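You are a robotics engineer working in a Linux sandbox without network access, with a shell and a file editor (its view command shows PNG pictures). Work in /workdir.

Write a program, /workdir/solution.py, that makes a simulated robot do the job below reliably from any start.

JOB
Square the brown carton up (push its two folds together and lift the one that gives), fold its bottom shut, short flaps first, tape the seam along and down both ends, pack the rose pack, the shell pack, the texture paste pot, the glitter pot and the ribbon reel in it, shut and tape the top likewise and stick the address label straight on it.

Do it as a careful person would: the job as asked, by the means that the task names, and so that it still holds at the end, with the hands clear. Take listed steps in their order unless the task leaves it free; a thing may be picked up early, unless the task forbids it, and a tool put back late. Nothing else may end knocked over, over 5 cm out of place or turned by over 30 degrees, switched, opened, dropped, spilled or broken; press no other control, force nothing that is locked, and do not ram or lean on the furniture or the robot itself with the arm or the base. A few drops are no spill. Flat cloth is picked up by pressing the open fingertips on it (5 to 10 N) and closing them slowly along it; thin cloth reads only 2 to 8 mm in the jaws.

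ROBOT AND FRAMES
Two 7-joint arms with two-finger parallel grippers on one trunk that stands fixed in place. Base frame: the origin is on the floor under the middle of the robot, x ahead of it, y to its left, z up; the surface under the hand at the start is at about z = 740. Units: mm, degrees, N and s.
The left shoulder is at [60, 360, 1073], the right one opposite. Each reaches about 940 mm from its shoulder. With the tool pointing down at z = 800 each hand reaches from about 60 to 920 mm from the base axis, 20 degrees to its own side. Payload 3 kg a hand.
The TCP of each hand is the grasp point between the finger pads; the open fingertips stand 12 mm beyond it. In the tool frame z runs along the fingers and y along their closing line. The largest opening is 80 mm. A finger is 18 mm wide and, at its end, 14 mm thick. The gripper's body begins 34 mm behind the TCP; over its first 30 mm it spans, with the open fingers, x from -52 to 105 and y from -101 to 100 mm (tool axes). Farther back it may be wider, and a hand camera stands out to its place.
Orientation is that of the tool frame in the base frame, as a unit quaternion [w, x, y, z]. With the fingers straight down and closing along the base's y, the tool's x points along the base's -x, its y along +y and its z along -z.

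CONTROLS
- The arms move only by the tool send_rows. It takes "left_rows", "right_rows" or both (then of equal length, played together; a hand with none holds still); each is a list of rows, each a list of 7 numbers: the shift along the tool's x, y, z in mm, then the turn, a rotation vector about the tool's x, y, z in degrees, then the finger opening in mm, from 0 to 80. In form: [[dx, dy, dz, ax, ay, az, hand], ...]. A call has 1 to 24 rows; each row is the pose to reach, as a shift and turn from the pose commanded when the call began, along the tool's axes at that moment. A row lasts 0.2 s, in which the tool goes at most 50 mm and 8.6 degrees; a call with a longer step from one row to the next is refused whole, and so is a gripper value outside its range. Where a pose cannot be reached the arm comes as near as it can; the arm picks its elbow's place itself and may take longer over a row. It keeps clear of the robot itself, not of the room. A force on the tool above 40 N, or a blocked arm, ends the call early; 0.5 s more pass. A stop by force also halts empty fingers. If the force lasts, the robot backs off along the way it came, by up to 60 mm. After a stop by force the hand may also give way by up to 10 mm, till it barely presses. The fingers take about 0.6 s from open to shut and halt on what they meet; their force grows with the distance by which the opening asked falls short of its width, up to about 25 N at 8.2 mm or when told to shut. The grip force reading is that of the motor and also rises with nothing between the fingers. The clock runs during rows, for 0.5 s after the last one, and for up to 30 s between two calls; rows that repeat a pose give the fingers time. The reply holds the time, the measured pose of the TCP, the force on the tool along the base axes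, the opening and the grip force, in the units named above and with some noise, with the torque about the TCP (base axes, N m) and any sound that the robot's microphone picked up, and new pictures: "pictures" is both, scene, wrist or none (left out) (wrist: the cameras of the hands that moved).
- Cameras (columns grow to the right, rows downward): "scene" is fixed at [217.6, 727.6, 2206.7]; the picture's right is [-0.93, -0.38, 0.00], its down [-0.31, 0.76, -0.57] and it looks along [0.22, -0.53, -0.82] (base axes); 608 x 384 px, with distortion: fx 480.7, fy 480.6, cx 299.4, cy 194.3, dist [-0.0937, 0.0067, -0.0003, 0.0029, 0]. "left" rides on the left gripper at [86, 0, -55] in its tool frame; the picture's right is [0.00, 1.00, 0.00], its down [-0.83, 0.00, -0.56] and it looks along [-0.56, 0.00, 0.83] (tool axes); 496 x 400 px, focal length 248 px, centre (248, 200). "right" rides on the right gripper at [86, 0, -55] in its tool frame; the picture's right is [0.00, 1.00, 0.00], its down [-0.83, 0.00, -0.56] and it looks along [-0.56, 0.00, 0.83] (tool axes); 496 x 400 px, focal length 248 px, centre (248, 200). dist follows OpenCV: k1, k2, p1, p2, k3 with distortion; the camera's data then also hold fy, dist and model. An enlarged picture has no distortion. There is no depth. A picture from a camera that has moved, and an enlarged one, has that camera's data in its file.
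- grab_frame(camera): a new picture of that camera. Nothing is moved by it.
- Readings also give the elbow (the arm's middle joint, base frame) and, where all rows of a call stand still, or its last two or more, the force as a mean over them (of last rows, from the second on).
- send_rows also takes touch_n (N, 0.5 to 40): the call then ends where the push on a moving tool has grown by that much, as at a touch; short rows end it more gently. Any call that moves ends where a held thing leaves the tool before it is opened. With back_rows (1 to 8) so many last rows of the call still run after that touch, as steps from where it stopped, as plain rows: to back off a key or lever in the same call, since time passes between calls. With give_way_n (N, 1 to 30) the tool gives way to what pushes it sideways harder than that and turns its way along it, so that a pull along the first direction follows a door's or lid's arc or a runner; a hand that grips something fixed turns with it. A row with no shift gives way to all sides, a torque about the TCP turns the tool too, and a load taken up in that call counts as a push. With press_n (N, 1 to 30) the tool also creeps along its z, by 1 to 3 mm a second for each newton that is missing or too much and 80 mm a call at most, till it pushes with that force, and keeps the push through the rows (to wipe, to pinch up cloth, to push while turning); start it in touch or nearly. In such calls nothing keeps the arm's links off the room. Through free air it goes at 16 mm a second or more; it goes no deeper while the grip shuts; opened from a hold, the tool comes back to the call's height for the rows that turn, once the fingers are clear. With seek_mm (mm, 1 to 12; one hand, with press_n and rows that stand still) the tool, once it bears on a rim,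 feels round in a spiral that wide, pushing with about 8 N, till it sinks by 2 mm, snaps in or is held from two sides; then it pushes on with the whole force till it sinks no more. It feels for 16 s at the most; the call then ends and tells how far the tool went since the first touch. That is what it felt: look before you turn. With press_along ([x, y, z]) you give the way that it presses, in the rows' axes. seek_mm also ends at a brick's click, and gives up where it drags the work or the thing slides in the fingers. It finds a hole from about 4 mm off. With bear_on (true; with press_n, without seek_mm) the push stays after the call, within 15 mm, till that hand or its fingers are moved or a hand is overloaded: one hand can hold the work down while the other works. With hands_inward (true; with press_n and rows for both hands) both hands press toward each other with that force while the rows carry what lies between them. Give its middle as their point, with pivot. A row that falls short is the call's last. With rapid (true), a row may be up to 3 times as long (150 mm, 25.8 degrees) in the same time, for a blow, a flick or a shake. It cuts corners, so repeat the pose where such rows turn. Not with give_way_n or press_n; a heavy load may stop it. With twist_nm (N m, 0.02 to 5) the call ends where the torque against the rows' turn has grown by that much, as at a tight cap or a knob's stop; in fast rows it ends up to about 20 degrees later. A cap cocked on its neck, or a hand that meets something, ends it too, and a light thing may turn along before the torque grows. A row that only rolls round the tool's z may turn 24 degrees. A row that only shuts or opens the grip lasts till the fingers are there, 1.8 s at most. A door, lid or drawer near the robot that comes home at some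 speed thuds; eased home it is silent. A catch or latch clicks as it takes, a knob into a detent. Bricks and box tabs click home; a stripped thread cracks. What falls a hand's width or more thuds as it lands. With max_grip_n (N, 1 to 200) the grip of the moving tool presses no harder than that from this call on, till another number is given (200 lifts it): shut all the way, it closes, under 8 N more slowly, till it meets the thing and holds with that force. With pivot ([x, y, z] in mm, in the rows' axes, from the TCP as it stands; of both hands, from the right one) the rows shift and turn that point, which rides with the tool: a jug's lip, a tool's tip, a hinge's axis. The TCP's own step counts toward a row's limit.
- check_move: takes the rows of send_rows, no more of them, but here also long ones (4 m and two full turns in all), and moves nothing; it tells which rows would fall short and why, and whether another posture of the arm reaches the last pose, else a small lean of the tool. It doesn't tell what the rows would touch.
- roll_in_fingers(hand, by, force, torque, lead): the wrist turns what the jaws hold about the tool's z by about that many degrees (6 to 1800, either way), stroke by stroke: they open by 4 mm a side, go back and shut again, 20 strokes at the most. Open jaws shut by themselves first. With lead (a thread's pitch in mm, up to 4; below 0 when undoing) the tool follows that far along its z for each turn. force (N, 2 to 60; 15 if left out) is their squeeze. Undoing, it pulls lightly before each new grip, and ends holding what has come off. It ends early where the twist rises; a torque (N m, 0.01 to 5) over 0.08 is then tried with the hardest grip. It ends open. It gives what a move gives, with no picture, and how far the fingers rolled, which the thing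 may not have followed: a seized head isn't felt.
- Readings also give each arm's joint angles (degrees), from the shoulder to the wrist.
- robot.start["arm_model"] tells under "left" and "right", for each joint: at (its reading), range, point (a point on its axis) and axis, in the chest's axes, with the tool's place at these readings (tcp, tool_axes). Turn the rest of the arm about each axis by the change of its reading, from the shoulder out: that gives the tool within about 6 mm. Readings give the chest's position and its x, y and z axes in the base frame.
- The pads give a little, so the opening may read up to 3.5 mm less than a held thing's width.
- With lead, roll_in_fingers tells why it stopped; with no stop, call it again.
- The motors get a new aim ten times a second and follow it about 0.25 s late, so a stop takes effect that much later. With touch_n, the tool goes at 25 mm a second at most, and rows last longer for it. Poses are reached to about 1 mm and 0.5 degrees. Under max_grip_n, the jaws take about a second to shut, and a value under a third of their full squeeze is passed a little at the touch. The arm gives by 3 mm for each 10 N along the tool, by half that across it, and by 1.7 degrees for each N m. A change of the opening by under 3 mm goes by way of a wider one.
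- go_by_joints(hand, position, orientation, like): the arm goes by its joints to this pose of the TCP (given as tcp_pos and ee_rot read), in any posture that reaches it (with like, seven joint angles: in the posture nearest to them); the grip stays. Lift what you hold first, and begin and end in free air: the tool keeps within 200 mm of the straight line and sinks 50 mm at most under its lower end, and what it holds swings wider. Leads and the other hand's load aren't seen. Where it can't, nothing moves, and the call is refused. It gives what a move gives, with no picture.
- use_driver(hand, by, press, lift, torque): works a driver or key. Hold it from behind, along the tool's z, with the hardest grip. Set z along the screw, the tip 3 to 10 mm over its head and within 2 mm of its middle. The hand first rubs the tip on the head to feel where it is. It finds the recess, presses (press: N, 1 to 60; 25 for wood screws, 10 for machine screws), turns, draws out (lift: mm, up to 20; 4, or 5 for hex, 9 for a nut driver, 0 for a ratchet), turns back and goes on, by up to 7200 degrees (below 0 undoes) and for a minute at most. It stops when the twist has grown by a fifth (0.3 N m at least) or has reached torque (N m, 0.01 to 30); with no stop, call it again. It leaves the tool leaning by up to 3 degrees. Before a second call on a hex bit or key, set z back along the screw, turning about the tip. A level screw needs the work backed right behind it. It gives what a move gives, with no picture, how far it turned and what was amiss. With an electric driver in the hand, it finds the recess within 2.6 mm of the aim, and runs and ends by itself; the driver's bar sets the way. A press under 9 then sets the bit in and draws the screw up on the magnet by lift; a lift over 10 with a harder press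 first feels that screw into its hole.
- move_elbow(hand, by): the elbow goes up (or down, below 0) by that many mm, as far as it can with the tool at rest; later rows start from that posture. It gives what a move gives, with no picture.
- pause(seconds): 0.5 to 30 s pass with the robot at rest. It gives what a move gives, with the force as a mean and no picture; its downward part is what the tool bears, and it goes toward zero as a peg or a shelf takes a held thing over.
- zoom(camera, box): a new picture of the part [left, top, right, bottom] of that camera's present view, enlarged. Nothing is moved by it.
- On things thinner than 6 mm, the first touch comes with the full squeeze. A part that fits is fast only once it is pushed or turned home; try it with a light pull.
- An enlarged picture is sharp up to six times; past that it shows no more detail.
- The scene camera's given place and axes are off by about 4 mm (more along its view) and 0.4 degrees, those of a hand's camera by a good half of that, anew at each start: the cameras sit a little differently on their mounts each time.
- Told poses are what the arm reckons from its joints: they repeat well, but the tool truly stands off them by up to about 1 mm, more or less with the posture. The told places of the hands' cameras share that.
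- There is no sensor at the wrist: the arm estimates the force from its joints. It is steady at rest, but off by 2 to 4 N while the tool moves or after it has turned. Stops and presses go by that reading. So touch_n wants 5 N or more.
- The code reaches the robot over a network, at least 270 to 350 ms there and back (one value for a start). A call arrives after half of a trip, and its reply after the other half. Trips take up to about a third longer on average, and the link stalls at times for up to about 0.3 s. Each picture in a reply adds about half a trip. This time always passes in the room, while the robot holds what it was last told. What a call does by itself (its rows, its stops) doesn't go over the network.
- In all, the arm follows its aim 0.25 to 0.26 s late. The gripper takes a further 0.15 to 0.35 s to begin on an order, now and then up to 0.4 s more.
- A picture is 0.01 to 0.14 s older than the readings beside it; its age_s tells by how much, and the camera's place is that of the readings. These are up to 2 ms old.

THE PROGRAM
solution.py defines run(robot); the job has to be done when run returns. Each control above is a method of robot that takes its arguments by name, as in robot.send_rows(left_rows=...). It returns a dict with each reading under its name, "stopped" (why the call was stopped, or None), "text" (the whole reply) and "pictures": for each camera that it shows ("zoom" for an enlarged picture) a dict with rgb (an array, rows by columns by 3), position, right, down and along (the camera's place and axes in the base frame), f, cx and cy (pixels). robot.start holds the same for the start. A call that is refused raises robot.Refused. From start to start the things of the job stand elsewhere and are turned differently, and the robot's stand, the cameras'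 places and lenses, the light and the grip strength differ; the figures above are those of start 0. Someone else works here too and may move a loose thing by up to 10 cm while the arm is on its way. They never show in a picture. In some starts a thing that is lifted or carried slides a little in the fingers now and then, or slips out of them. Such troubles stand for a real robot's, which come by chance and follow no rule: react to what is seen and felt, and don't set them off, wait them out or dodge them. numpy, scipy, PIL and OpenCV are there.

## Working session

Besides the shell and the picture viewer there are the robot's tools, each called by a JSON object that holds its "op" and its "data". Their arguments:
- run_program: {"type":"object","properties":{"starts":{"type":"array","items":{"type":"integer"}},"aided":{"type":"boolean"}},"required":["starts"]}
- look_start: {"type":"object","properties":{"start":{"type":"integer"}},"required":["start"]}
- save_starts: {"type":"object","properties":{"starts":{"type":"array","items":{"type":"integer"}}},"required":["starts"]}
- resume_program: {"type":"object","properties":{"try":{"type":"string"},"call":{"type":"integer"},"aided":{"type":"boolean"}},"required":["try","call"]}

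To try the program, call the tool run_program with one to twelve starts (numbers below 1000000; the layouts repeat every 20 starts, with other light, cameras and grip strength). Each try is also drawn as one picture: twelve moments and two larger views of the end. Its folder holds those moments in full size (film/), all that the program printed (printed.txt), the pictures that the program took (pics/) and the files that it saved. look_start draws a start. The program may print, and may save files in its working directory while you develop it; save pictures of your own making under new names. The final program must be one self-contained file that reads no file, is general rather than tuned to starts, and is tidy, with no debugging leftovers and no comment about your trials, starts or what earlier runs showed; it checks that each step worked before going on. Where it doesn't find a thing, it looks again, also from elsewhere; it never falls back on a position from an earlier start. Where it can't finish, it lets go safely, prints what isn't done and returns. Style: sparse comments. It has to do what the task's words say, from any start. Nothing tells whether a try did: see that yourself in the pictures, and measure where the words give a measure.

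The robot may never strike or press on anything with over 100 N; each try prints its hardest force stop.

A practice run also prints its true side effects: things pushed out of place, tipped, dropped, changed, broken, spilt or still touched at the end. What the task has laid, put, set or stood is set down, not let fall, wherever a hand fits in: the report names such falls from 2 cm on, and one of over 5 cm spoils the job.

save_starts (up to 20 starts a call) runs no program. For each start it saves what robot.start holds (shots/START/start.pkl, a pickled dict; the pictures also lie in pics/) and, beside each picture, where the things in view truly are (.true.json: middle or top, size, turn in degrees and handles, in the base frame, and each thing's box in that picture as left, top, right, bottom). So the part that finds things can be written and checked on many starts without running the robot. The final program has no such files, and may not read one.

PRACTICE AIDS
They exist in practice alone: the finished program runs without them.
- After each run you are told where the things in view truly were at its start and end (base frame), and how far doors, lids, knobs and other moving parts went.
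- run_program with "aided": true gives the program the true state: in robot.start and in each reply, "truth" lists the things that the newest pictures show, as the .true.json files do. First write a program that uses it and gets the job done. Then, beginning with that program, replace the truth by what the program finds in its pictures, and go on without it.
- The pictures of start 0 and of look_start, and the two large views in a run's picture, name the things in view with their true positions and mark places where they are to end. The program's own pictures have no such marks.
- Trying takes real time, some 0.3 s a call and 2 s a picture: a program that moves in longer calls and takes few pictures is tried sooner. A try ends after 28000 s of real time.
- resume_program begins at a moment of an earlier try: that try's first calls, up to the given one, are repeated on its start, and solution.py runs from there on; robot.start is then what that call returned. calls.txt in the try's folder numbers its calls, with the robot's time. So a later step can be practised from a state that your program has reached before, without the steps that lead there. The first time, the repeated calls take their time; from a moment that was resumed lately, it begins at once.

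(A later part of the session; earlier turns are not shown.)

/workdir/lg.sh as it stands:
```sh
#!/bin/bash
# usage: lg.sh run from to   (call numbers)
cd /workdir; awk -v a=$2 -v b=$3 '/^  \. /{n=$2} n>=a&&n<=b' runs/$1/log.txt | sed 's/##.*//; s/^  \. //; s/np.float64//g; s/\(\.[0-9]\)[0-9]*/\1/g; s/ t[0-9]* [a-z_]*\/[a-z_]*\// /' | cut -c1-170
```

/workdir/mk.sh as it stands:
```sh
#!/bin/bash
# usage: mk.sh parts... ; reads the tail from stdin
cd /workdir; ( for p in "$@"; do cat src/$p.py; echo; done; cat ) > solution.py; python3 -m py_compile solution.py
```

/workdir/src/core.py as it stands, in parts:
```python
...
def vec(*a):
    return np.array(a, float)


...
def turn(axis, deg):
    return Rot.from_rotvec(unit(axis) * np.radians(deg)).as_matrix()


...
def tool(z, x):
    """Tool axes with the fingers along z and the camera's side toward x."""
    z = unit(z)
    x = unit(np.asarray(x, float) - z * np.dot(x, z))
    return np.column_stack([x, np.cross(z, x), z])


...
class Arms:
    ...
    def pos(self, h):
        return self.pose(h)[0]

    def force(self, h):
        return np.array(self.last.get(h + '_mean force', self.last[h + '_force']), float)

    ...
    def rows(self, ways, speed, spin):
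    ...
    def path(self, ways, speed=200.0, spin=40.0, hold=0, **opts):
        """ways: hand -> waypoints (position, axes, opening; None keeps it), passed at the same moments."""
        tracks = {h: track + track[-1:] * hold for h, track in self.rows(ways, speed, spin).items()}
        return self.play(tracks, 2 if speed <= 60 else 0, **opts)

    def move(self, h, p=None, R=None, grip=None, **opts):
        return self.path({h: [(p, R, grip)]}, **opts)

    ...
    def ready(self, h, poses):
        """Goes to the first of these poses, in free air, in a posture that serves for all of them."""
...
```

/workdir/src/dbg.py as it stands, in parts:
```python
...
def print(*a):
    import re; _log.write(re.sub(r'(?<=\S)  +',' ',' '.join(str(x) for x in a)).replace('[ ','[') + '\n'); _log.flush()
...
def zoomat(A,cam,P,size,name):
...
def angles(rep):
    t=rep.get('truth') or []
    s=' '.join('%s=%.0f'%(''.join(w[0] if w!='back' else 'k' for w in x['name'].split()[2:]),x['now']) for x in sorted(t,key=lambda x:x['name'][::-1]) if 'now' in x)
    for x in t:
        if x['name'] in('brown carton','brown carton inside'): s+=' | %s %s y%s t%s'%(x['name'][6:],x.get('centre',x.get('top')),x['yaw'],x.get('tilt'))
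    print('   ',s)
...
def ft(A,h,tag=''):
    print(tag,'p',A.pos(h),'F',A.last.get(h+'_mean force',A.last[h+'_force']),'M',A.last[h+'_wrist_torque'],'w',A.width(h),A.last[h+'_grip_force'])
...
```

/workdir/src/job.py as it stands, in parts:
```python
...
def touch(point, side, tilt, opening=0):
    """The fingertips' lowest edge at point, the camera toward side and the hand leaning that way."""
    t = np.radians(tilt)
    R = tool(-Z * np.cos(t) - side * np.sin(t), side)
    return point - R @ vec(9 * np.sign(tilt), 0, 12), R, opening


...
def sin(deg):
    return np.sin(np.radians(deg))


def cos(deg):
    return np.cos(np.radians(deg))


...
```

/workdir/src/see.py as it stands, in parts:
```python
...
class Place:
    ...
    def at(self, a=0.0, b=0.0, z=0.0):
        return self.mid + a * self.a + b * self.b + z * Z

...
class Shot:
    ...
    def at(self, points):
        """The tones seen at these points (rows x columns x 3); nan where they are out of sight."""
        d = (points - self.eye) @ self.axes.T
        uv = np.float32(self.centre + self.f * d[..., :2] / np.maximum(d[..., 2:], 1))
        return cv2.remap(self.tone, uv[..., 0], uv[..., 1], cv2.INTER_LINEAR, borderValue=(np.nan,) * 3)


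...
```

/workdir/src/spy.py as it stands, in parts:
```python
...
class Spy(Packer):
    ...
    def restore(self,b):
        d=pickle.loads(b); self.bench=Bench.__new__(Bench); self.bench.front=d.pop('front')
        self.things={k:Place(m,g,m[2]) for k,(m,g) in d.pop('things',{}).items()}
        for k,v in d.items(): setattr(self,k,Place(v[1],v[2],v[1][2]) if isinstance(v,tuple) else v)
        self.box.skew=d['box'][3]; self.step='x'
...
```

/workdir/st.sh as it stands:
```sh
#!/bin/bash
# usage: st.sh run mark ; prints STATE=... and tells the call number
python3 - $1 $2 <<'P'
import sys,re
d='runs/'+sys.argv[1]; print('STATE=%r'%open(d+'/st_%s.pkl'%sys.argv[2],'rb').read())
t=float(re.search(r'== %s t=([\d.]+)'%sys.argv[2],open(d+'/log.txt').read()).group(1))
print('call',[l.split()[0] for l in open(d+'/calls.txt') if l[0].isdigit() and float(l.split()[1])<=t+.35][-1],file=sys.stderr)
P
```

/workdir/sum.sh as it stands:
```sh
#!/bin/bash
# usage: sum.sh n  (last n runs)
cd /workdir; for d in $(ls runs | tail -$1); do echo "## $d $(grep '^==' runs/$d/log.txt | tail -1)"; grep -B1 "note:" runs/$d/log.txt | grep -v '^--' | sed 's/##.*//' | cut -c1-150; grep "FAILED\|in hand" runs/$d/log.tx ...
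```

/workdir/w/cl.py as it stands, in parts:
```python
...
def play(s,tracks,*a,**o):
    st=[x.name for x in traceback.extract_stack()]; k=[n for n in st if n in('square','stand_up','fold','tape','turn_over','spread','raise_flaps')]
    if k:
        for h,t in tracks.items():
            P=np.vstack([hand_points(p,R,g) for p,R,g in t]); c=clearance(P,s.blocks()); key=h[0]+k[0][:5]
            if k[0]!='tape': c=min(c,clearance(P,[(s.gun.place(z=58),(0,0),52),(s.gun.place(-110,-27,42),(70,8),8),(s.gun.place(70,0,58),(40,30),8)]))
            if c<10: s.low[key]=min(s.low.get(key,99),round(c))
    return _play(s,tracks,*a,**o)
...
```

{"op": "run_program", "data": {"starts": [228,229,211,212,213,214], "aided": true}}

```text
start 228: the program ran to its end; ended at 952 s after 399 calls; force stops 0; side effects: rose pack was let fall 3 cm into its place; shell pack was let fall 3 cm into its place; picture: runs/074_start228/film.png
truly, at the start (base frame, mm): brown carton middle [534.0, -247.0, 742.0], turned -66.0 degrees; rose pack middle [498.0, 27.0, 761.0], turned 74.0 degrees; brown carton inside top [494.0, -266.0, 813.0], turned -66.0 degrees; shell pack middle [532.0, 142.0, 759.0], turned 74.0 degrees; texture paste pot middle [406.0, 33.0, 766.0], turned 74.0 degrees; glitter pot middle [428.0, 110.0, 765.0], turned 74.0 degrees; ribbon reel middle [451.0, 187.0, 759.0], turned 74.0 degrees; address label middle [661.0, 60.0, 815.0], turned -111.0 degrees; brown carton back bottom flap middle [513.0, -410.0, 751.0], turned to 0.0 degrees (shut 90.0, open 0.0); brown carton back wall middle [592.0, -375.0, 751.0], turned to 178.0 degrees (shut 90.0, open 0.0); brown carton front bottom flap middle [456.0, -283.0, 742.0], turned to 0.0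 degrees (shut 90.0, open 0.0); brown carton left bottom flap middle [447.0, -254.0, 748.0], turned to 0.0 degrees (shut 90.0, open 0.0); brown carton back top flap middle [670.0, -339.0, 751.0], turned to 0.0 degrees (shut 90.0, open 0.0); brown carton left wall middle [522.0, -220.0, 748.0], turned to 2.0 degrees (shut 90.0, open 0.0); teal tape gun middle [585.0, -581.0, 769.0], turned 13.0 degrees; brown carton front top flap middle [613.0, -212.0, 742.0], turned to 0.0 degrees (shut 90.0, open 0.0)
truly, at the end (base frame, mm): brown carton middle [567.0, -319.0, 792.0], turned -165.0 degrees; address label middle [661.0, 60.0, 815.0], turned -111.0 degrees; label feeder middle [696.0, 46.0, 777.0], turned -111.0 degrees; order board middle [472.0, 97.0, 743.0], turned 74.0 degrees; brown carton back wall middle [525.0, -181.0, 792.0], turned to 92.3 degrees (shut 90.0, open 0.0); brown carton back top flap middle [534.0, -216.0, 843.0], turned to 90.3 degrees (shut 90.0, open 0.0); brown carton left top flap middle [610.0, -234.0, 839.0], turned to 90.0 degrees (shut 90.0, open 0.0); brown carton left wall middle [644.0, -224.0, 792.0], turned to 87.7 degrees (shut 90.0, open 0.0); brown carton right top flap middle [481.0, -266.0, 839.0], turned to 90.0 degrees (shut 90.0, open 0.0); brown carton front top flap middle [558.0, -284.0, 843.0], turned to 90.3 degrees (shut 90.0, open 0.0); teal tape gun middle [590.0, -580.0, 769.0], turned 14.0 degrees; brown carton right wall middle [447.0, -276.0, 792.0], turned to 87.7 degrees (shut 90.0, open 0.0)
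truly, parts that move: brown carton back bottom flap turns from 90 (shut) to 0 (open) degrees: 0 at the start, -1.5 to 90.3 on the way, 90 at the end; brown carton back wall turns from 90 (shut) to 0 (open) degrees: 178 at the start, 45 to 178 on the way, 92.3 at the end; brown carton front bottom flap turns from 90 (shut) to 0 (open) degrees: 0 at the start, -1 to 90.3 on the way, 90 at the end; brown carton left bottom flap turns from 90 (shut) to 0 (open) degrees: 0 at the start, 0 to 113.4 on the way, 89.7 at the end; brown carton back top flap turns from 90 (shut) to 0 (open) degrees: 0 at the start, -96.7 to 90.3 on the way, 90.3 at the end; brown carton left wall turns from 90 (shut) to 0 (open) degrees: 2 at the start, 2 to 135 on the way, 87.7 at the end; brown carton front top flap turns from 90 (shut) to 0 (open) degrees: 0 at the start, -97.4 to 90.3 on the way, 90.3 at the end; brown carton left top flap turns from 90 (shut) to 0 (open) degrees: 0 at the start, -0.5 to 110.4 on the way, 90 at the end

start 229: the program ran to its end; ended at 948 s after 399 calls; force stops 0; side effects: rose pack was let fall 3 cm into its place; shell pack was let fall 3 cm into its place; picture: runs/074_start229/film.png
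truly, at the start (base frame, mm): brown carton middle [554.0, -153.0, 742.0], turned -59.0 degrees; rose pack middle [529.0, 378.0, 761.0], turned -93.0 degrees; brown carton inside top [516.0, -176.0, 813.0], turned -59.0 degrees; shell pack middle [522.0, 259.0, 759.0], turned -93.0 degrees; texture paste pot middle [620.0, 394.0, 766.0], turned -93.0 degrees; glitter pot middle [615.0, 314.0, 765.0], turned -93.0 degrees; ribbon reel middle [611.0, 234.0, 759.0], turned -93.0 degrees; address label middle [735.0, 169.0, 815.0], turned -79.0 degrees; brown carton left bottom flap middle [468.0, -169.0, 748.0], turned to 0.0 degrees (shut 90.0, open 0.0); brown carton front bottom flap middle [480.0, -197.0, 742.0], turned to 0.0 degrees (shut 90.0, open 0.0); brown carton left wall middle [539.0, -127.0, 748.0], turned to 2.0 degrees (shut 90.0, open 0.0); brown carton back bottom flap middle [551.0, -318.0, 751.0], turned to 0.0 degrees (shut 90.0, open 0.0); brown carton back wall middle [626.0, -274.0, 751.0], turned to 178.0 degrees (shut 90.0, open 0.0); brown carton left top flap middle [610.0, -85.0, 748.0], turned to 0.0 degrees (shut 90.0, open 0.0); brown carton front top flap middle [629.0, -109.0, 742.0], turned to 0.0 degrees (shut 90.0, open 0.0); order board middle [570.0, 316.0, 743.0], turned -93.0 degrees
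truly, at the end (base frame, mm): brown carton middle [566.0, -262.0, 792.0], turned -166.0 degrees; address label middle [535.0, -161.0, 845.0], turned -78.0 degrees; order board middle [571.0, 316.0, 743.0], turned -93.0 degrees; brown carton right top flap middle [482.0, -208.0, 839.0], turned to 89.9 degrees (shut 90.0, open 0.0); brown carton front top flap middle [558.0, -228.0, 843.0], turned to 90.2 degrees (shut 90.0, open 0.0); teal tape gun middle [643.0, -477.0, 769.0], turned 1.0 degrees; brown carton right wall middle [447.0, -217.0, 792.0], turned to 87.4 degrees (shut 90.0, open 0.0)
truly, parts that move: brown carton left bottom flap turns from 90 (shut) to 0 (open) degrees: 0 at the start, 0 to 113.2 on the way, 89.7 at the end; brown carton front bottom flap turns from 90 (shut) to 0 (open) degrees: 0 at the start, -0.7 to 90.4 on the way, 90 at the end; brown carton left wall turns from 90 (shut) to 0 (open) degrees: 2 at the start, 2 to 135 on the way, 87.4 at the end; brown carton back bottom flap turns from 90 (shut) to 0 (open) degrees: 0 at the start, -1.7 to 90.3 on the way, 90 at the end; brown carton back wall turns from 90 (shut) to 0 (open) degrees: 178 at the start, 45 to 178 on the way, 92.6 at the end; brown carton left top flap turns from 90 (shut) to 0 (open) degrees: 0 at the start, -1.2 to 110.5 on the way, 89.9 at the end; brown carton front top flap turns from 90 (shut) to 0 (open) degrees: 0 at the start, -97.9 to 90.3 on the way, 90.2 at the end; brown carton back top flap turns from 90 (shut) to 0 (open) degrees: 0 at the start, -98.1 to 90.3 on the way, 90.3 at the end

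start 211: the program ran to its end; ended at 188 s after 92 calls; force stops 1, the hardest at 40 N; side effects: none; picture: runs/074_start211/film.png
truly, at the start (base frame, mm): brown carton middle [618.0, -166.0, 742.0], turned -103.0 degrees; rose pack middle [527.0, 223.0, 761.0], turned -92.0 degrees; brown carton inside top [574.0, -156.0, 813.0], turned -103.0 degrees; shell pack middle [524.0, 103.0, 759.0], turned -92.0 degrees; texture paste pot middle [617.0, 240.0, 766.0], turned -92.0 degrees; glitter pot middle [615.0, 160.0, 765.0], turned -92.0 degrees; ribbon reel middle [613.0, 80.0, 759.0], turned -92.0 degrees; address label middle [773.0, 106.0, 815.0], turned -65.0 degrees; order board middle [570.0, 161.0, 743.0], turned -92.0 degrees; brown carton left bottom flap middle [544.0, -118.0, 748.0], turned to 0.0 degrees (shut 90.0, open 0.0); brown carton front bottom flap middle [533.0, -147.0, 742.0], turned to 0.0 degrees (shut 90.0, open 0.0); brown carton left wall middle [624.0, -136.0, 748.0], turned to 2.0 degrees (shut 90.0, open 0.0); brown carton back bottom flap middle [503.0, -283.0, 751.0], turned to 0.0 degrees (shut 90.0, open 0.0); brown carton back wall middle [587.0, -302.0, 751.0], turned to 178.0 degrees (shut 90.0, open 0.0); brown carton left top flap middle [705.0, -154.0, 748.0], turned to 0.0 degrees (shut 90.0, open 0.0); brown carton front top flap middle [702.0, -184.0, 742.0], turned to 0.0 degrees (shut 90.0, open 0.0)
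truly, at the end (base frame, mm): brown carton middle [558.0, -147.0, 742.0], turned -97.0 degrees; rose pack middle [527.0, 223.0, 761.0], turned -92.0 degrees; brown carton inside top [513.0, -142.0, 813.0], turned -97.0 degrees; shell pack middle [524.0, 103.0, 759.0], turned -92.0 degrees; texture paste pot middle [617.0, 240.0, 766.0], turned -92.0 degrees; glitter pot middle [615.0, 160.0, 765.0], turned -92.0 degrees; ribbon reel middle [613.0, 80.0, 759.0], turned -92.0 degrees; address label middle [773.0, 106.0, 815.0], turned -65.0 degrees; brown carton back bottom flap middle [456.0, -264.0, 801.0], turned to 0.5 degrees (shut 90.0, open 0.0); brown carton back wall middle [541.0, -275.0, 801.0], turned to 156.6 degrees (shut 90.0, open 0.0); brown carton back top flap middle [627.0, -286.0, 801.0], turned to 0.1 degrees (shut 90.0, open 0.0); brown carton left bottom flap middle [480.0, -101.0, 773.0], turned to 0.0 degrees (shut 90.0, open 0.0); brown carton left wall middle [562.0, -111.0, 773.0], turned to 23.4 degrees (shut 90.0, open 0.0); brown carton front bottom flap middle [472.0, -136.0, 742.0], turned to 0.1 degrees (shut 90.0, open 0.0); brown carton left top flap middle [644.0, -122.0, 773.0], turned to 0.0 degrees (shut 90.0, open 0.0); brown carton front top flap middle [643.0, -158.0, 742.0], turned to 0.1 degrees (shut 90.0, open 0.0)
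truly, parts that move: brown carton left bottom flap turns from 90 (shut) to 0 (open) degrees: 0 at the start, 0 to 0 on the way, 0 at the end; brown carton front bottom flap turns from 90 (shut) to 0 (open) degrees: 0 at the start, 0 to 0.1 on the way, 0.1 at the end; brown carton left wall turns from 90 (shut) to 0 (open) degrees: 2 at the start, 2 to 83.3 on the way, 23.4 at the end; brown carton back bottom flap turns from 90 (shut) to 0 (open) degrees: 0 at the start, 0 to 0.5 on the way, 0.5 at the end; brown carton back wall turns from 90 (shut) to 0 (open) degrees: 178 at the start, 96.7 to 178 on the way, 156.6 at the end; brown carton left top flap turns from 90 (shut) to 0 (open) degrees: 0 at the start, 0 to 0 on the way, 0 at the end; brown carton front top flap turns from 90 (shut) to 0 (open) degrees: 0 at the start, 0 to 0.1 on the way, 0.1 at the end; brown carton back top flap turns from 90 (shut) to 0 (open) degrees: 0 at the start, 0 to 0.1 on the way, 0.1 at the end

start 212: the program ran to its end; ended at 974 s after 405 calls; force stops 0; side effects: shell pack was let fall 3 cm into its place; glitter pot was let fall 4 cm into its place; picture: runs/074_start212/film.png
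truly, at the start (base frame, mm): brown carton middle [680.0, -123.0, 742.0], turned -98.0 degrees; rose pack middle [557.0, 225.0, 761.0], turned -104.0 degrees; brown carton inside top [636.0, -117.0, 813.0], turned -98.0 degrees; shell pack middle [528.0, 108.0, 759.0], turned -104.0 degrees; texture paste pot middle [649.0, 222.0, 766.0], turned -104.0 degrees; glitter pot middle [630.0, 144.0, 765.0], turned -104.0 degrees; ribbon reel middle [610.0, 67.0, 759.0], turned -104.0 degrees; address label middle [789.0, 167.0, 815.0], turned -85.0 degrees; brown carton back bottom flap middle [575.0, -250.0, 751.0], turned to 0.0 degrees (shut 90.0, open 0.0); brown carton back wall middle [660.0, -262.0, 751.0], turned to 178.0 degrees (shut 90.0, open 0.0); brown carton front bottom flap middle [595.0, -111.0, 742.0], turned to 0.0 degrees (shut 90.0, open 0.0); brown carton left bottom flap middle [603.0, -82.0, 748.0], turned to 0.0 degrees (shut 90.0, open 0.0); order board middle [586.0, 155.0, 743.0], turned -104.0 degrees; brown carton back top flap middle [746.0, -274.0, 751.0], turned to 0.0 degrees (shut 90.0, open 0.0); brown carton left wall middle [684.0, -94.0, 748.0], turned to 2.0 degrees (shut 90.0, open 0.0); brown carton front top flap middle [766.0, -136.0, 742.0], turned to 0.0 degrees (shut 90.0, open 0.0)
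truly, at the end (base frame, mm): brown carton middle [576.0, -263.0, 792.0], turned -167.0 degrees; address label middle [549.0, -161.0, 845.0], turned -76.0 degrees; brown carton right top flap middle [493.0, -208.0, 839.0], turned to 89.9 degrees (shut 90.0, open 0.0); brown carton front top flap middle [568.0, -228.0, 843.0], turned to 90.2 degrees (shut 90.0, open 0.0); brown carton right wall middle [458.0, -217.0, 792.0], turned to 87.9 degrees (shut 90.0, open 0.0); teal tape gun middle [671.0, -553.0, 769.0], turned 28.0 degrees
truly, parts that move: brown carton back bottom flap turns from 90 (shut) to 0 (open) degrees: 0 at the start, -1.5 to 90.3 on the way, 90 at the end; brown carton back wall turns from 90 (shut) to 0 (open) degrees: 178 at the start, 45 to 178 on the way, 92.1 at the end; brown carton front bottom flap turns from 90 (shut) to 0 (open) degrees: 0 at the start, -0.7 to 90.3 on the way, 90 at the end; brown carton left bottom flap turns from 90 (shut) to 0 (open) degrees: 0 at the start, 0 to 113.5 on the way, 89.7 at the end; brown carton back top flap turns from 90 (shut) to 0 (open) degrees: 0 at the start, -98.6 to 90.3 on the way, 90.2 at the end; brown carton left wall turns from 90 (shut) to 0 (open) degrees: 2 at the start, 2 to 135 on the way, 87.9 at the end; brown carton front top flap turns from 90 (shut) to 0 (open) degrees: 0 at the start, -99.2 to 90.3 on the way, 90.2 at the end; brown carton left top flap turns from 90 (shut) to 0 (open) degrees: 0 at the start, -1 to 110.4 on the way, 89.9 at the end

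start 213: the program ran to its end; ended at 960 s after 398 calls; force stops 0; side effects: rose pack was let fall 4 cm into its place; picture: runs/074_start213/film.png
truly, at the start (base frame, mm): brown carton middle [640.0, -146.0, 742.0], turned -98.0 degrees; rose pack middle [623.0, 144.0, 761.0], turned 97.0 degrees; brown carton inside top [595.0, -140.0, 813.0], turned -98.0 degrees; shell pack middle [609.0, 263.0, 759.0], turned 97.0 degrees; texture paste pot middle [536.0, 114.0, 766.0], turned 97.0 degrees; glitter pot middle [527.0, 193.0, 765.0], turned 97.0 degrees; ribbon reel middle [517.0, 273.0, 759.0], turned 97.0 degrees; address label middle [723.0, 138.0, 815.0], turned -83.0 degrees; brown carton back bottom flap middle [535.0, -273.0, 751.0], turned to 0.0 degrees (shut 90.0, open 0.0); brown carton front bottom flap middle [554.0, -134.0, 742.0], turned to 0.0 degrees (shut 90.0, open 0.0); brown carton left bottom flap middle [562.0, -105.0, 748.0], turned to 0.0 degrees (shut 90.0, open 0.0); brown carton back wall middle [620.0, -284.0, 751.0], turned to 178.0 degrees (shut 90.0, open 0.0); brown carton left wall middle [644.0, -116.0, 748.0], turned to 2.0 degrees (shut 90.0, open 0.0); order board middle [571.0, 199.0, 743.0], turned 97.0 degrees; brown carton back top flap middle [706.0, -296.0, 751.0], turned to 0.0 degrees (shut 90.0, open 0.0); brown carton front top flap middle [725.0, -158.0, 742.0], turned to 0.0 degrees (shut 90.0, open 0.0)
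truly, at the end (base frame, mm): brown carton middle [577.0, -263.0, 792.0], turned -166.0 degrees; address label middle [551.0, -161.0, 845.0], turned -75.0 degrees; brown carton right top flap middle [492.0, -209.0, 839.0], turned to 89.9 degrees (shut 90.0, open 0.0); brown carton front top flap middle [568.0, -229.0, 843.0], turned to 90.2 degrees (shut 90.0, open 0.0); order board middle [571.0, 199.0, 743.0], turned 97.0 degrees; brown carton right wall middle [458.0, -219.0, 792.0], turned to 87.5 degrees (shut 90.0, open 0.0)
truly, parts that move: brown carton back bottom flap turns from 90 (shut) to 0 (open) degrees: 0 at the start, -1.5 to 90.3 on the way, 90 at the end; brown carton front bottom flap turns from 90 (shut) to 0 (open) degrees: 0 at the start, -1.2 to 90.4 on the way, 90 at the end; brown carton left bottom flap turns from 90 (shut) to 0 (open) degrees: 0 at the start, 0 to 113.4 on the way, 89.7 at the end; brown carton back wall turns from 90 (shut) to 0 (open) degrees: 178 at the start, 45 to 178 on the way, 92.5 at the end; brown carton left wall turns from 90 (shut) to 0 (open) degrees: 2 at the start, 2 to 135 on the way, 87.5 at the end; brown carton back top flap turns from 90 (shut) to 0 (open) degrees: 0 at the start, -97.5 to 90.3 on the way, 90.2 at the end; brown carton front top flap turns from 90 (shut) to 0 (open) degrees: 0 at the start, -97.7 to 90.3 on the way, 90.2 at the end; brown carton left top flap turns from 90 (shut) to 0 (open) degrees: 0 at the start, -2.2 to 110.5 on the way, 89.9 at the end

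start 214: the program ran to its end; ended at 90 s after 49 calls; force stops 3, the hardest at 40 N; side effects: ck carton right is still touched; ck carton back is still touched; ck carton left is still touched; picture: runs/074_start214/film.png
truly, at the start (base frame, mm): rose pack middle [505.0, 277.0, 761.0], turned 84.0 degrees; brown carton inside top [617.0, -85.0, 813.0], turned 170.0 degrees; shell pack middle [518.0, 396.0, 759.0], turned 84.0 degrees; texture paste pot middle [414.0, 266.0, 766.0], turned 84.0 degrees; glitter pot middle [422.0, 346.0, 765.0], turned 84.0 degrees; ribbon reel middle [430.0, 425.0, 759.0], turned 84.0 degrees; address label middle [600.0, 134.0, 815.0], turned -88.0 degrees; brown carton back wall middle [471.0, -104.0, 751.0], turned to 178.0 degrees (shut 90.0, open 0.0); brown carton back top flap middle [456.0, -189.0, 751.0], turned to 0.0 degrees (shut 90.0, open 0.0); brown carton back bottom flap middle [486.0, -19.0, 751.0], turned to 0.0 degrees (shut 90.0, open 0.0); brown carton left wall middle [638.0, -134.0, 748.0], turned to 2.0 degrees (shut 90.0, open 0.0); order board middle [467.0, 341.0, 743.0], turned 84.0 degrees; brown carton front top flap middle [594.0, -214.0, 742.0], turned to 0.0 degrees (shut 90.0, open 0.0); brown carton right bottom flap middle [456.0, -18.0, 744.0], turned to -0.0 degrees (shut 90.0, open 0.0); brown carton left top flap middle [624.0, -215.0, 748.0], turned to 0.0 degrees (shut 90.0, open 0.0); brown carton front bottom flap middle [624.0, -44.0, 742.0], turned to 0.0 degrees (shut 90.0, open 0.0)
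truly, at the end (base frame, mm): brown carton middle [492.0, -155.0, 745.0], turned -90.0 degrees; shell pack middle [518.0, 396.0, 759.0], turned 84.0 degrees; address label middle [600.0, 134.0, 815.0], turned -88.0 degrees; brown carton back wall middle [492.0, -282.0, 807.0], turned to 157.4 degrees (shut 90.0, open 0.0); brown carton left wall middle [492.0, -118.0, 775.0], turned to 22.6 degrees (shut 90.0, open 0.0); brown carton right top flap middle [575.0, -319.0, 778.0], turned to 0.0 degrees (shut 90.0, open 0.0); brown carton left bottom flap middle [410.0, -118.0, 775.0], turned to 0.0 degrees (shut 90.0, open 0.0); brown carton back top flap middle [579.0, -282.0, 807.0], turned to 0.0 degrees (shut 90.0, open 0.0); brown carton left top flap middle [574.0, -118.0, 775.0], turned to 0.0 degrees (shut 90.0, open 0.0); brown carton back bottom flap middle [406.0, -283.0, 807.0], turned to 0.0 degrees (shut 90.0, open 0.0); brown carton front bottom flap middle [406.0, -156.0, 745.0], turned to 0.1 degrees (shut 90.0, open 0.0); brown carton front top flap middle [578.0, -155.0, 745.0], turned to 0.1 degrees (shut 90.0, open 0.0); teal tape gun middle [581.0, -512.0, 769.0], turned -3.0 degrees; label feeder middle [638.0, 135.0, 777.0], turned -88.0 degrees; carton leaflet middle [851.0, -35.0, 873.0], turned -84.0 degrees
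truly, parts that move: brown carton back wall turns from 90 (shut) to 0 (open) degrees: 178 at the start, 157.3 to 178 on the way, 157.4 at the end; brown carton back top flap turns from 90 (shut) to 0 (open) degrees: 0 at the start, 0 to 0 on the way, 0 at the end; brown carton back bottom flap turns from 90 (shut) to 0 (open) degrees: 0 at the start, 0 to 0 on the way, 0 at the end; brown carton left wall turns from 90 (shut) to 0 (open) degrees: 2 at the start, 2 to 22.7 on the way, 22.6 at the end; brown carton front top flap turns from 90 (shut) to 0 (open) degrees: 0 at the start, 0 to 0.1 on the way, 0.1 at the end; brown carton right bottom flap turns from 90 (shut) to 0 (open) degrees: -0 at the start, -0 to -0 on the way, -0 at the end; brown carton left top flap turns from 90 (shut) to 0 (open) degrees: 0 at the start, 0 to 0 on the way, 0 at the end; brown carton front bottom flap turns from 90 (shut) to 0 (open) degrees: 0 at the start, 0 to 0.1 on the way, 0.1 at the end
```

```bash
cd /workdir && ./sum.sh 6; ./lg.sh 074_start214 28 49; echo; ./lg.sh 074_start211 20 60
```

```text
## 074_start211 == square t=95.8
  . 27 t53 square:805 | l [538 -88 753] F[2 3 -2] w23.6 | r [536 -400 819] F[1 -1 0] w63.1 
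   note: stopped in row 5 (left hand): the force on the tool passed its limit at 40 N (the readings are from after the stop); the commanded pose is no
FAILED stand Stuck('the carton does not stay in its place') stand_up:850/carry:874
## 074_start212 == label t=969.0
    in hand ((0.5), (-0.7)) (array([-28.1, 17.3, -0.9]), 91) grip 30.9
    in hand ((0.5), (0.0)) (array([-28.3, 17.5, -1.1]), 90) grip 31.4
## 074_start213 == label t=954.9
    in hand ((0.6), (-0.8)) (array([-27.3, 16.9, 0.4]), 91) grip 40.4
    in hand ((0.6), (-0.5)) (array([-27.9, 17.3, 1. ]), 91) grip 39.9
## 074_start214 == slide t=61.3
  . 44 t85 square:805 | l [488 -44 754] F[0 3 4] w23.8 | r [492 -354 820] F[0 -5 0] w62.7 
   note: stopped in row 6 (left hand): the force on the tool passed its limit at 40 N (the readings are from after the stop); the commanded pose is no
  . 45 t87 square:805 | l [490 -45 754] F[1 4 1] w23.8 | r [493 -354 827] F[1 -4 -2] w62.7 
   note: stopped in row 2 (left hand): the force on the tool passed its limit at 40 N (the readings are from after the stop); the commanded pose is no
  . 46 t88 square:805 | l [490 -45 754] F[0 3 2] w23.8 | r [493 -353 827] F[0 -4 -2] w62.7 
   note: stopped in row 2 (left hand): the force on the tool passed its limit at 40 N (the readings are from after the stop); the commanded pose is no
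FAILED square Stuck('stopped in row 2 (left hand): the force on the tool passed its limit at 40 N (the readings are from after the stop); the commanded pose is now the measured one') square:805/path:1
## 074_start228 == tape2 t=933.6
  . 396 t950 label/peel:1235 | l [588 90 983] F[0 3 -2] w79.6 
   note: left hand out of reach, approached as far as the arm can: row 2 (row 2: joint 6 at its end (1 is at the shoulder); short by 27.0 mm and 0.0 d
    in hand ((2.9), (-0.0)) (array([-27.7, 17.6, 1.9]), 93) grip 33.6
    in hand ((0.4), (-0.1)) (array([-27.6, 17.2, 1.1]), 90) grip 34.5
FAILED label Short('a pose is out of reach') label:1253/peel:1235/move:148/path:145/play:119
## 074_start229 == label t=943.4
    in hand ((-0.0), (-0.6)) (array([-28.7, 17.1, 0.8]), 90) grip 25.0
    in hand ((-0.0), (-1.1)) (array([-29. , 16.7, -0.6]), 90) grip 24.5
28 t54 slide_flat:772 | r [486 -257 764] F[0 0 2] w79.8 
29 t56 slide_flat:774 | r [492 -255 764] F[-1 2 4] w80.1 
30 t57 slide_flat:775 | r [491 -255 812] F[-1 2 -2] w80.1 
31 rise:667 | r [490 -254 1054] F[0 2 -1] w80.1 
32 ready:170 | r [542 -241 1055] F[0 3 -2] w80.1 
  p7 right slide_flat/see_flat/see_flat
     flat true [490. -238. 746.] az -90 up -0.0 th 2 ERR [-0.9 -3. ] 0.6 skew 0.0
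== slide t=61.3
34 t64 square/ready:170 | r [490 -392 869] F[0 2 0] w80.1 
35 t68 square/ready:170 | l [487 -54 863] F[1 1 -4] w80.1 
36 t70 square:795 | l [488 -54 763] F[0 2 -5] w23.8 | r [492 -391 767] F[-1 3 1] w70.0 
37 t73 square:796 | l [489 -54 754] F[1 -2 2] w23.8 
38 t74 square:798 | l [487 -53 754] F[1 -1 2] w23.8 
39 t77 square:799 | r [491 -369 767] F[1 -3 0] w70.0 
40 t79 square:802 | r [492 -360 768] F[1 -21 -1] w72.2 
41 t80 square:805 | l [489 -44 754] F[-1 19 5] w23.8 | r [492 -358 769] F[1 -25 0] w72.8 
42 t81 square:805 | l [489 -43 754] F[-1 20 5] w23.8 | r [492 -357 778] F[0 -25 1] w72.8 
43 t83 square:805 | l [489 -43 754] F[-1 20 5] w23.8 | r [492 -354 798] F[1 -19 2] w72.0 
44 t85 square:805 | l [488 -44 754] F[0 3 4] w23.8 | r [492 -354 820] F[0 -5 0] w62.7 
   note: stopped in row 6 (left hand): the force on the tool passed its limit at 40 N (the readings are from after the stop); the commanded pose is now the measured one
45 t87 square:805 | l [490 -45 754] F[1 4 1] w23.8 | r [493 -354 827] F[1 -4 -2] w62.7 
   note: stopped in row 2 (left hand): the force on the tool passed its limit at 40 N (the readings are from after the stop); the commanded pose is now the measured one
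46 t88 square:805 | l [490 -45 754] F[0 3 2] w23.8 | r [493 -353 827] F[0 -4 -2] w62.7 
   note: stopped in row 2 (left hand): the force on the tool passed its limit at 40 N (the readings are from after the stop); the commanded pose is now the measured one
FAILED square Stuck('stopped in row 2 (left hand): the force on the tool passed its limit at 40 N (the readings are from after the stop); the commanded pose is now the me
      true [492. -219. 776.] az -90 up 0.0 th 23 
      true [492. -219. 776.] az -90 up 0.0 th 23 
      true [492. -219. 776.] az -90 up 0.0 th 23 

20 t40 square:796 | l [537 -100 753] F[2 0 0] w23.6 
21 t41 square:798 | l [535 -100 754] F[2 1 0] w23.6 
22 t44 square:799 | r [536 -416 768] F[-1 -1 0] w70.2 
23 t46 square:802 | r [536 -407 769] F[0 -18 -1] w72.5 
24 t48 square:805 | l [538 -89 753] F[-1 20 6] w23.7 | r [536 -404 769] F[2 -23 1] w73.6 
25 t49 square:805 | l [538 -88 753] F[0 22 5] w23.7 | r [537 -403 780] F[0 -25 -1] w73.6 
26 t51 square:805 | l [538 -88 753] F[0 21 6] w23.7 | r [537 -400 798] F[0 -18 -1] w72.8 
27 t53 square:805 | l [538 -88 753] F[2 3 -2] w23.6 | r [536 -400 819] F[1 -1 0] w63.1 
   note: stopped in row 5 (left hand): the force on the tool passed its limit at 40 N (the readings are from after the stop); the commanded pose is now the measured one
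28 t55 square:805 | l [538 -93 753] F[1 19 4] w23.6 | r [538 -397 829] F[2 -12 2] w64.5 
29 t57 square:805 | l [536 -98 753] F[0 10 2] w23.6 | r [537 -378 866] F[1 -5 4] w51.1 
30 t60 square:805 | l [536 -99 756] F[2 4 -1] w23.6 | r [537 -350 889] F[0 -2 -1] w40.5 
31 t62 square:805 | l [536 -97 758] F[0 4 -2] w23.6 | r [536 -317 901] F[0 -4 2] w40.6 
32 t64 square:807 | r [537 -316 899] F[2 -3 0] w40.6 
33 t65 square:809 | r [537 -313 899] F[-4 -6 10] w40.6 
34 t68 square:810 | l [535 15 894] F[1 0 -1] w23.6 
35 t73 square:811 | r [536 -188 860] F[2 1 -2] w40.2 
36 t76 square:811 | r [536 -184 857] F[0 2 0] w40.2 
37 t81 square:813 | r [537 -308 960] F[2 2 0] w40.2 
38 rise:667 | l [535 18 1060] F[1 0 -2] w23.6 
39 ready:170 | l [407 364 1115] F[1 -1 -2] w23.6 
40 rise:667 | r [537 -309 1042] F[4 0 -3] w40.2 
41 ready:170 | r [591 -216 1042] F[-2 1 -2] w80.0 
  p6 right square/see_box/see_box
43 ready:170 | r [591 -216 1042] F[-2 1 -2] w80.0 
  p7 right square/see_box/see_box
45 rise:667 | r [592 -216 1060] F[0 0 -2] w80.0 
46 ready:170 | r [592 -216 1132] F[0 1 -2] w80.0 
  p8 right square/see_box/see_box
     w237 true [535. -230. 785.] az -90 up 0.0 th 36 ERR [-13.5 13.2] -1.1 skew 1.5
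== square t=95.8
48 ready:170 | r [498 -401 1068] F[0 1 -3] w80.0 
49 ready:170 | l [506 -24 1067] F[-2 0 0] w23.6 
50 both:824 | l [506 -79 836] F[-3 1 2] w49.6 | r [501 -346 836] F[1 1 0] w49.9 
51 both:824 | l [506 -97 836] F[-2 2 1] w49.6 | r [501 -327 836] F[0 0 -3] w49.9 
52 both:824 | l [569 -102 910] F[-2 -2 1] w49.6 | r [565 -332 910] F[-3 -1 -3] w49.9 
53 both:824 | l [569 -102 890] F[-2 -2 2] w49.6 | r [565 -332 890] F[-3 1 -2] w49.9 
54 both:824 | l [569 -102 880] F[-2 -2 2] w49.6 | r [565 -332 880] F[-3 0 -2] w49.9 
55 both:824 | l [572 -29 1057] F[-1 0 0] w49.6 | r [566 -405 1058] F[-1 1 -2] w49.9 
56 ready:170 | l [409 360 1122] F[0 -1 -2] w49.6 
57 ready:170 | r [600 -216 1138] F[0 1 -2] w80.0 
  p9 right stand_up/carry/see_box/see_box
     w161 true [550. -211. 771.] az -97 up -0.0 th 23 ERR [-16.2 -20.6] 3.8 skew -4.5
59 ready:170 | r [461 -227 1038] F[1 2 -5] w80.0 
60 t135 stand_up/carry:868 | r [461 -227 968] F[0 3 -3] w60.0 
```

```bash
cd /workdir && for d in $(ls runs | tail -45); do grep -B1 "note: stopped.*limit" runs/$d/log.txt 2>/dev/null| grep -v '^--' | sed 's/##.*//' | cut -c1-120 | sed "s/^/$d /" ; done | cut -c1-140; for d in $(ls runs | tail -45); do grep -q "== square" runs/$d/log.txt 2>/dev/null && echo -n "$d "; done
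```

```text
048_start0     dabbed [530.0, -240.0, 845.0] -78.0 0 [845.0, 845.0]
048_start0    note: stopped in row 10 (right hand): the force on the tool passed its limit at 42 N (the readings are from after the
049_start0     off [540.0, -236.0, 845.0] -78.0 0 [845.0, 846.0]
049_start0    note: stopped in row 12 (right hand): the force on the tool passed its limit at 40 N (the readings are from after the
050_start1   . 35 t66 square:686 | l [517 -88 754] F[-1 5 -1] w2.7 | r [529 -399 821] F[1 -6 0] w63.7
050_start1    note: stopped in row 6 (left hand): the force on the tool passed its limit at 40 N (the readings are from after the s
053_start1   . 169 t416 spread:918 | l [519 -71 867] F[1 -1 -1] w0.0 | r [578 -308 880] F[0 0 0] w0.0
053_start1    note: stopped in row 15 (right hand): the force on the tool passed its limit at 40 N (the readings are from after the
053_start1   . 170 t418 spread:918 | l [519 -71 854] F[-1 1 -1] w0.0 | r [579 -316 874] F[-1 0 2] w0.0
053_start1    note: stopped in row 8 (right hand): the force on the tool passed its limit at 46 N (the readings are from after the 
053_start1   . 171 t420 spread:918 | l [520 -72 851] F[0 0 0] w0.0 | r [582 -318 873] F[0 0 4] w0.0
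053_start1    note: stopped in row 5 (right hand): the force on the tool passed its limit at 45 N (the readings are from after the 
053_start2   . 38 t68 square:688 | l [513 -98 753] F[-1 5 1] w13.4 | r [468 -406 818] F[0 -5 1] w63.1
053_start2    note: stopped in row 6 (left hand): the force on the tool passed its limit at 40 N (the readings are from after the s
053_start2   . 39 t69 square:688 | l [513 -100 753] F[0 4 0] w0.0 | r [469 -407 824] F[1 -4 0] w62.9
053_start2    note: stopped in row 3 (left hand): the force on the tool passed its limit at 40 N (the readings are from after the s
053_start2   . 171 t394 turn_over/tip_over/both:710 | l [529 -114 838] F[0 7 7] w49.8 | r [568 -287 840] F[1 -3 -1] w50.0
053_start2    note: stopped in row 6 (left hand): the force on the tool passed its limit at 40 N (the readings are from after the s
062_start115   . 36 t73 square:739 | l [562 -97 754] F[3 3 0] w0.0 | r [560 -409 816] F[0 -4 1] w63.8
062_start115    note: stopped in row 5 (left hand): the force on the tool passed its limit at 40 N (the readings are from after the s
062_start115   . 37 t75 square:739 | l [562 -98 754] F[2 4 0] w0.0 | r [560 -408 823] F[-1 -4 2] w63.6
062_start115    note: stopped in row 3 (left hand): the force on the tool passed its limit at 40 N (the readings are from after the s
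062_start115   . 59 t132 stand_up/tip_over/both:761 | l [584 -96 884] F[-1 2 2] w49.6 | r [582 -334 884] F[-7 3 2] w49.8
062_start115    note: stopped in row 3 (left hand): the force on the tool passed its limit at 40 N (the readings are from after the s
062_start115   . 187 t439 use_gun/roll_tape/roll:931 | r [303 -268 1009] F[2 -1 4] w21.8
062_start115    note: stopped in row 8 (right hand): the force on the tool passed its limit at 45 N (the readings are from after the 
066_start201   . 27 t55 square:746 | l [538 -83 753] F[0 3 0] w11.8 | r [534 -396 819] F[1 -2 0] w62.8
066_start201    note: stopped in row 5 (left hand): the force on the tool passed its limit at 40 N (the readings are from after the s
066_start201   . 28 t56 square:746 | l [537 -85 753] F[-1 4 1] w0.0 | r [535 -396 824] F[0 -3 1] w62.8
066_start201    note: stopped in row 4 (left hand): the force on the tool passed its limit at 40 N (the readings are from after the s
068_start203   . 32 t66 square:752 | l [541 -218 756] F[2 2 2] w23.8 | r [538 -444 900] F[-1 -1 0] w40.3
068_start203    note: stopped in row 7 (left hand): the force on the tool passed its limit at 40 N (the readings are from after the s
068_start204   . 27 t53 square:752 | l [542 -86 754] F[0 5 1] w23.8 | r [522 -398 818] F[-2 -4 2] w62.6
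068_start204    note: stopped in row 5 (left hand): the force on the tool passed its limit at 40 N (the readings are from after the s
068_start209   . 35 t69 square:752 | l [535 1 753] F[-3 7 3] w24.3 | r [527 -314 804] F[1 -5 1] w63.7
068_start209    note: stopped in row 3 (left hand): the force on the tool passed its limit at 40 N (the readings are from after the s
068_start209   . 36 t70 square:752 | l [536 1 753] F[-1 4 0] w24.6 | r [528 -313 808] F[2 -5 1] w63.4
068_start209    note: stopped in row 3 (left hand): the force on the tool passed its limit at 40 N (the readings are from after the s
068_start209   . 37 t72 square:752 | l [535 0 753] F[-2 6 2] w24.3 | r [528 -313 812] F[1 -5 0] w63.7
068_start209    note: stopped in row 3 (left hand): the force on the tool passed its limit at 40 N (the readings are from after the s
069_start205   . 24 t504 tumble:1409 | l [526 -16 788] F[2 0 2] w36.8
069_start205    note: stopped in row 6 (left hand): the force on the tool passed its limit at 40 N (the readings are from after the s
074_start211   . 27 t53 square:805 | l [538 -88 753] F[2 3 -2] w23.6 | r [536 -400 819] F[1 -1 0] w63.1 
074_start211    note: stopped in row 5 (left hand): the force on the tool passed its limit at 40 N (the readings are from after the s
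074_start214   . 44 t85 square:805 | l [488 -44 754] F[0 3 4] w23.8 | r [492 -354 820] F[0 -5 0] w62.7 
074_start214    note: stopped in row 6 (left hand): the force on the tool passed its limit at 40 N (the readings are from after the s
074_start214   . 45 t87 square:805 | l [490 -45 754] F[1 4 1] w23.8 | r [493 -354 827] F[1 -4 -2] w62.7 
074_start214    note: stopped in row 2 (left hand): the force on the tool passed its limit at 40 N (the readings are from after the s
074_start214   . 46 t88 square:805 | l [490 -45 754] F[0 3 2] w23.8 | r [493 -353 827] F[0 -4 -2] w62.7 
074_start214    note: stopped in row 2 (left hand): the force on the tool passed its limit at 40 N (the readings are from after the s
051_start1 053_start1 053_start2 061_start103 061_start106 061_start110 061_start115 062_start106 062_start110 062_start115 066_start200 066_start201 068_start203 068_start204 068_start205 068_start207 068_start208 074_start211 074_start212 074_start213 074_start228 074_start229 
```

```bash
cd /workdir && cat src/dbg.py | head -80; ls runs/074_start214 | head -40
```

```text
from PIL import Image
import pickle
np.set_printoptions(precision=1, suppress=True, linewidth=200)
def show(A, tag='', hands=HANDS, q=False):
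    s = tag + ' t=%.0f' % A.last['time']
    for h in hands:
        s += ' | %s p%s F%s w%.1f' % (h[0], A.pos(h), A.force(h), A.width(h))
        if q: s += ' q%s' % A.joints(h).round().astype(int)
    print(s)
def truth(rep, pat=''):
    t = rep.get('truth')
    if isinstance(t, dict): t = t.get('things', t)
    for x in (t or []):
        if isinstance(x, dict) and pat in x['name']:
            print('   ', {k: v for k, v in x.items() if k not in ('box', 'moves', 'shut_open')})
import sys
_log = open('log.txt', 'w')
def print(*a):
    import re; _log.write(re.sub(r'(?<=\S)  +',' ',' '.join(str(x) for x in a)).replace('[ ','[') + '\n'); _log.flush()
def campose(eye, target, up):
    along=unit(target-eye); right=unit(np.cross(along,up)); down=np.cross(along,right)
    C=np.column_stack([right,down,along]); Ct=np.column_stack([[0,1,0],[-0.827,0,-0.562],[-0.562,0,0.827]])
    R=Rot.from_matrix(C@Ct.T).as_matrix()
    return eye-R@vec(86,0,-55),R
def dproj(pic,P):
    d=np.asarray(P,float)-np.array(pic['position'])
    z=d@np.array(pic['along'])
    return np.array([pic['cx']+pic['f']*(d@np.array(pic['right']))/z, pic['cy']+pic['f']*(d@np.array(pic['down']))/z]),z
def keep(pic,name):
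    Image.fromarray(np.asarray(pic['rgb'])).save(name+'.png'); pickle.dump(pic,open(name+'.pkl','wb'))
def zoomat(A,cam,P,size,name):
    if cam=='scene': pic=A.scene0; W,H=608,384
    else:
        p,R=A.pose(cam); W,H=496,400
        pic=dict(position=p+R@vec(86,0,-55),right=R@Y,down=R@vec(-0.827,0,-0.562),along=R@vec(-0.562,0,0.827),f=248,cx=248,cy=200)
    (u,v),z=dproj(pic,P); hh=min(size/2*pic['f']/z,H/2); hw=hh*W/H
    u=np.clip(u,hw,W-hw); v=np.clip(v,hh,H-hh)
    r=A.robot.zoom(camera=cam,box=[int(u-hw),int(v-hh),int(u+hw),int(v+hh)])
    keep(r['pictures']['zoom'],name); return r
def snap(A,cam,name):
    r=A.robot.grab_frame(camera=cam); keep(r['pictures'][cam],name)
    if cam=='scene': A.scene0=r['pictures'][cam]
    return r
_std=('left_still pressing','time','stops so far','left_tcp','left_ee','left_force','left_mean','left_wrist','left_grip','left_joint','left_elbow','right_tcp','right_ee','right_force','right_mean','right_wrist','right_grip','right_joint','right_elbow','chest','left joints allow','right joints allow')
def note(rep):
    for l in rep['text'].split('\n'):
        if l and not l.startswith(_std) and 'by as much as was asked' not in l and not l.startswith('heard'): print('   note:',l.replace('the force on the tool changed by as much as was asked','touch').replace("; the commanded pose now lies on the row's line, as far along as the tool got",'')[:300])
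def angles(rep):
    t=rep.get('truth') or []
    s=' '.join('%s=%.0f'%(''.join(w[0] if w!='back' else 'k' for w in x['name'].split()[2:]),x['now']) for x in sorted(t,key=lambda x:x['name'][::-1]) if 'now' in x)
    for x in t:
        if x['name'] in('brown carton','brown carton inside'): s+=' | %s %s y%s t%s'%(x['name'][6:],x.get('centre',x.get('top')),x['yaw'],x.get('tilt'))
    print('   ',s)
def T(rep,name):
    for x in rep.get('truth') or []:
        if x['name']==name or x['name']=='brown carton '+name: return x
def wall(rep):
    for n in ('left wall','right wall'):
        if T(rep,n): return T(rep,n)['now']
    if T(rep,'back wall'): return 180-T(rep,'back wall')['now']
def ft(A,h,tag=''):
    print(tag,'p',A.pos(h),'F',A.last.get(h+'_mean force',A.last[h+'_force']),'M',A.last[h+'_wrist_torque'],'w',A.width(h),A.last[h+'_grip_force'])
def gun(rep):
    g=T(rep,'teal tape gun')
    if g: print('    gun',g['centre'],g['handles'],g['yaw'],g['tilt'])
def first_reply(robot):
    return robot.start if 'arm_model' in robot.start else ARM0
def carton_truth(rep):
    """centre, axes (a: left->right, b: front->back, c: to bottom), theta"""
    th=np.radians(wall(rep)); d=vec(np.cos(th),np.sin(th),0); n=vec(np.sin(th),-np.cos(th),0)
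    FL,FR=vec(-100,0,0)-70*d,vec(100,0,0)-70*d; RB,BL=FR+140*d,FL+140*d
    mid={'front':(FL+FR)/2-Y*1.75,'back':(RB+BL)/2+Y*1.75,'right':(FR+RB)/2+n*1.75,'left':(FL+BL)/2-n*1.75}
    piv={'right':FR,'back':RB,'left':BL}; M=[];W=[]
    for k in mid:
        x=T(rep,k+' wall' if k!='front' else 'brown carton')
        if x:
            M.append(mid[k]);W.append(x['centre'])
            if k in piv: M.append(piv[k]);W.append(x['pivot'])
        for e,s in (('bottom',1),('top',-1)):
calls.txt
f0left.pkl
f0left.png
f0right.pkl
f0right.png
f0scene.pkl
f0scene.png
film
film.png
log.txt
p01.pkl
p02.pkl
p03.pkl
p04.pkl
p05.pkl
p06.pkl
p07.pkl
pics
printed.txt
solution.py
st_slide.pkl
st_survey.pkl
```

```bash
cd /workdir && (./st.sh 074_start214 slide; cat <<'E'
def run(robot):
    self=A=Spy(robot); A.restore(STATE)
    flat = self.box
    def stop(tilt, z, yaw=0, op=24):
        return touch(flat.at(-177 - 18 * cos(tilt), 0, z), turn(Z,yaw)@-flat.a, tilt, op)
    R = tool(-Z * cos(12) - flat.a * sin(12), -flat.b)
    outer = np.sign(R[:, 1] @ flat.a)
    def hook(tip, opening=70):
        return tip - R @ vec(0, outer * opening / 2, 12), R, opening
    def swing(deg):
        return 140 * (flat.a * cos(deg) + Z * sin(deg))
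    self.ready('right', [hook(flat.at(182, 0, 110)), hook(flat.at(182, 0, 6)), hook(flat.at(-70, 0, 110))])
    self.ready('left', [stop(8, 110), stop(8, 0), stop(26, 0)])
    self.path({'left': [stop(8, 60), stop(8, 10)], 'right': [hook(flat.at(182, 0, 60)), hook(flat.at(182, 0, 7.5))]}, speed=100)
    self.move('left', *stop(8, -6), touch_n=7, speed=12)
    floor = self.pos('left')[2] - stop(8, 0)[0][2] + 0.3
    self.move('left', *stop(8, floor))
    self.move('right', *hook(flat.at(145, 0, 7.5)), touch_n=7, speed=15)
    crease = self.pos('right') + R @ vec(0, outer * 35, 12) - swing(0)
    self.move('right', *hook(crease + swing(0) - 16 * flat.a), speed=20, hold=2)
    crease += flat.a * (self.force('right') @ flat.a / 1.3 - 16)
    def go(deg,st,speed=30,hold=1):
        n=np.interp(deg,(0,4,12,25,45),(26,27,24,15,7))
        tr=self.rows({'right': [hook(crease + swing(deg) - n / 1.3 * flat.a, 70)], 'left': [st]},speed,40)
        try: self.play({h:t+t[-1:]*hold for h,t in tr.items()}); return True
        except Stuck: return False
    for d in (0,4,12): go(d,stop(8,floor))
    print('slow')
    for d in range(16,30):
        ok=go(d,stop(8,floor)); ft(A,'left',str(d))
        if not ok:
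            r=zoomat(A,'left',flat.at(-175,0,5),70,'z1'); angles(r); break
    go(12,stop(8,floor))
    for tag,st,sp in (('base',stop(8,floor),30),('up',stop(8,floor+1.5),30),('fast',stop(8,floor),100),('yaw',stop(8,floor,5),30),('tilt2',stop(2,floor),30),('tilt16',stop(16,floor-0.0),30),('base',stop(8,floor),30)):
        print('VAR',tag); go(12,st)
        for k in range(2):
            go(30,st,sp); go(12,st,sp)
E
) | ./mk.sh core kin see job dbg spy
```

```text
call 33
```

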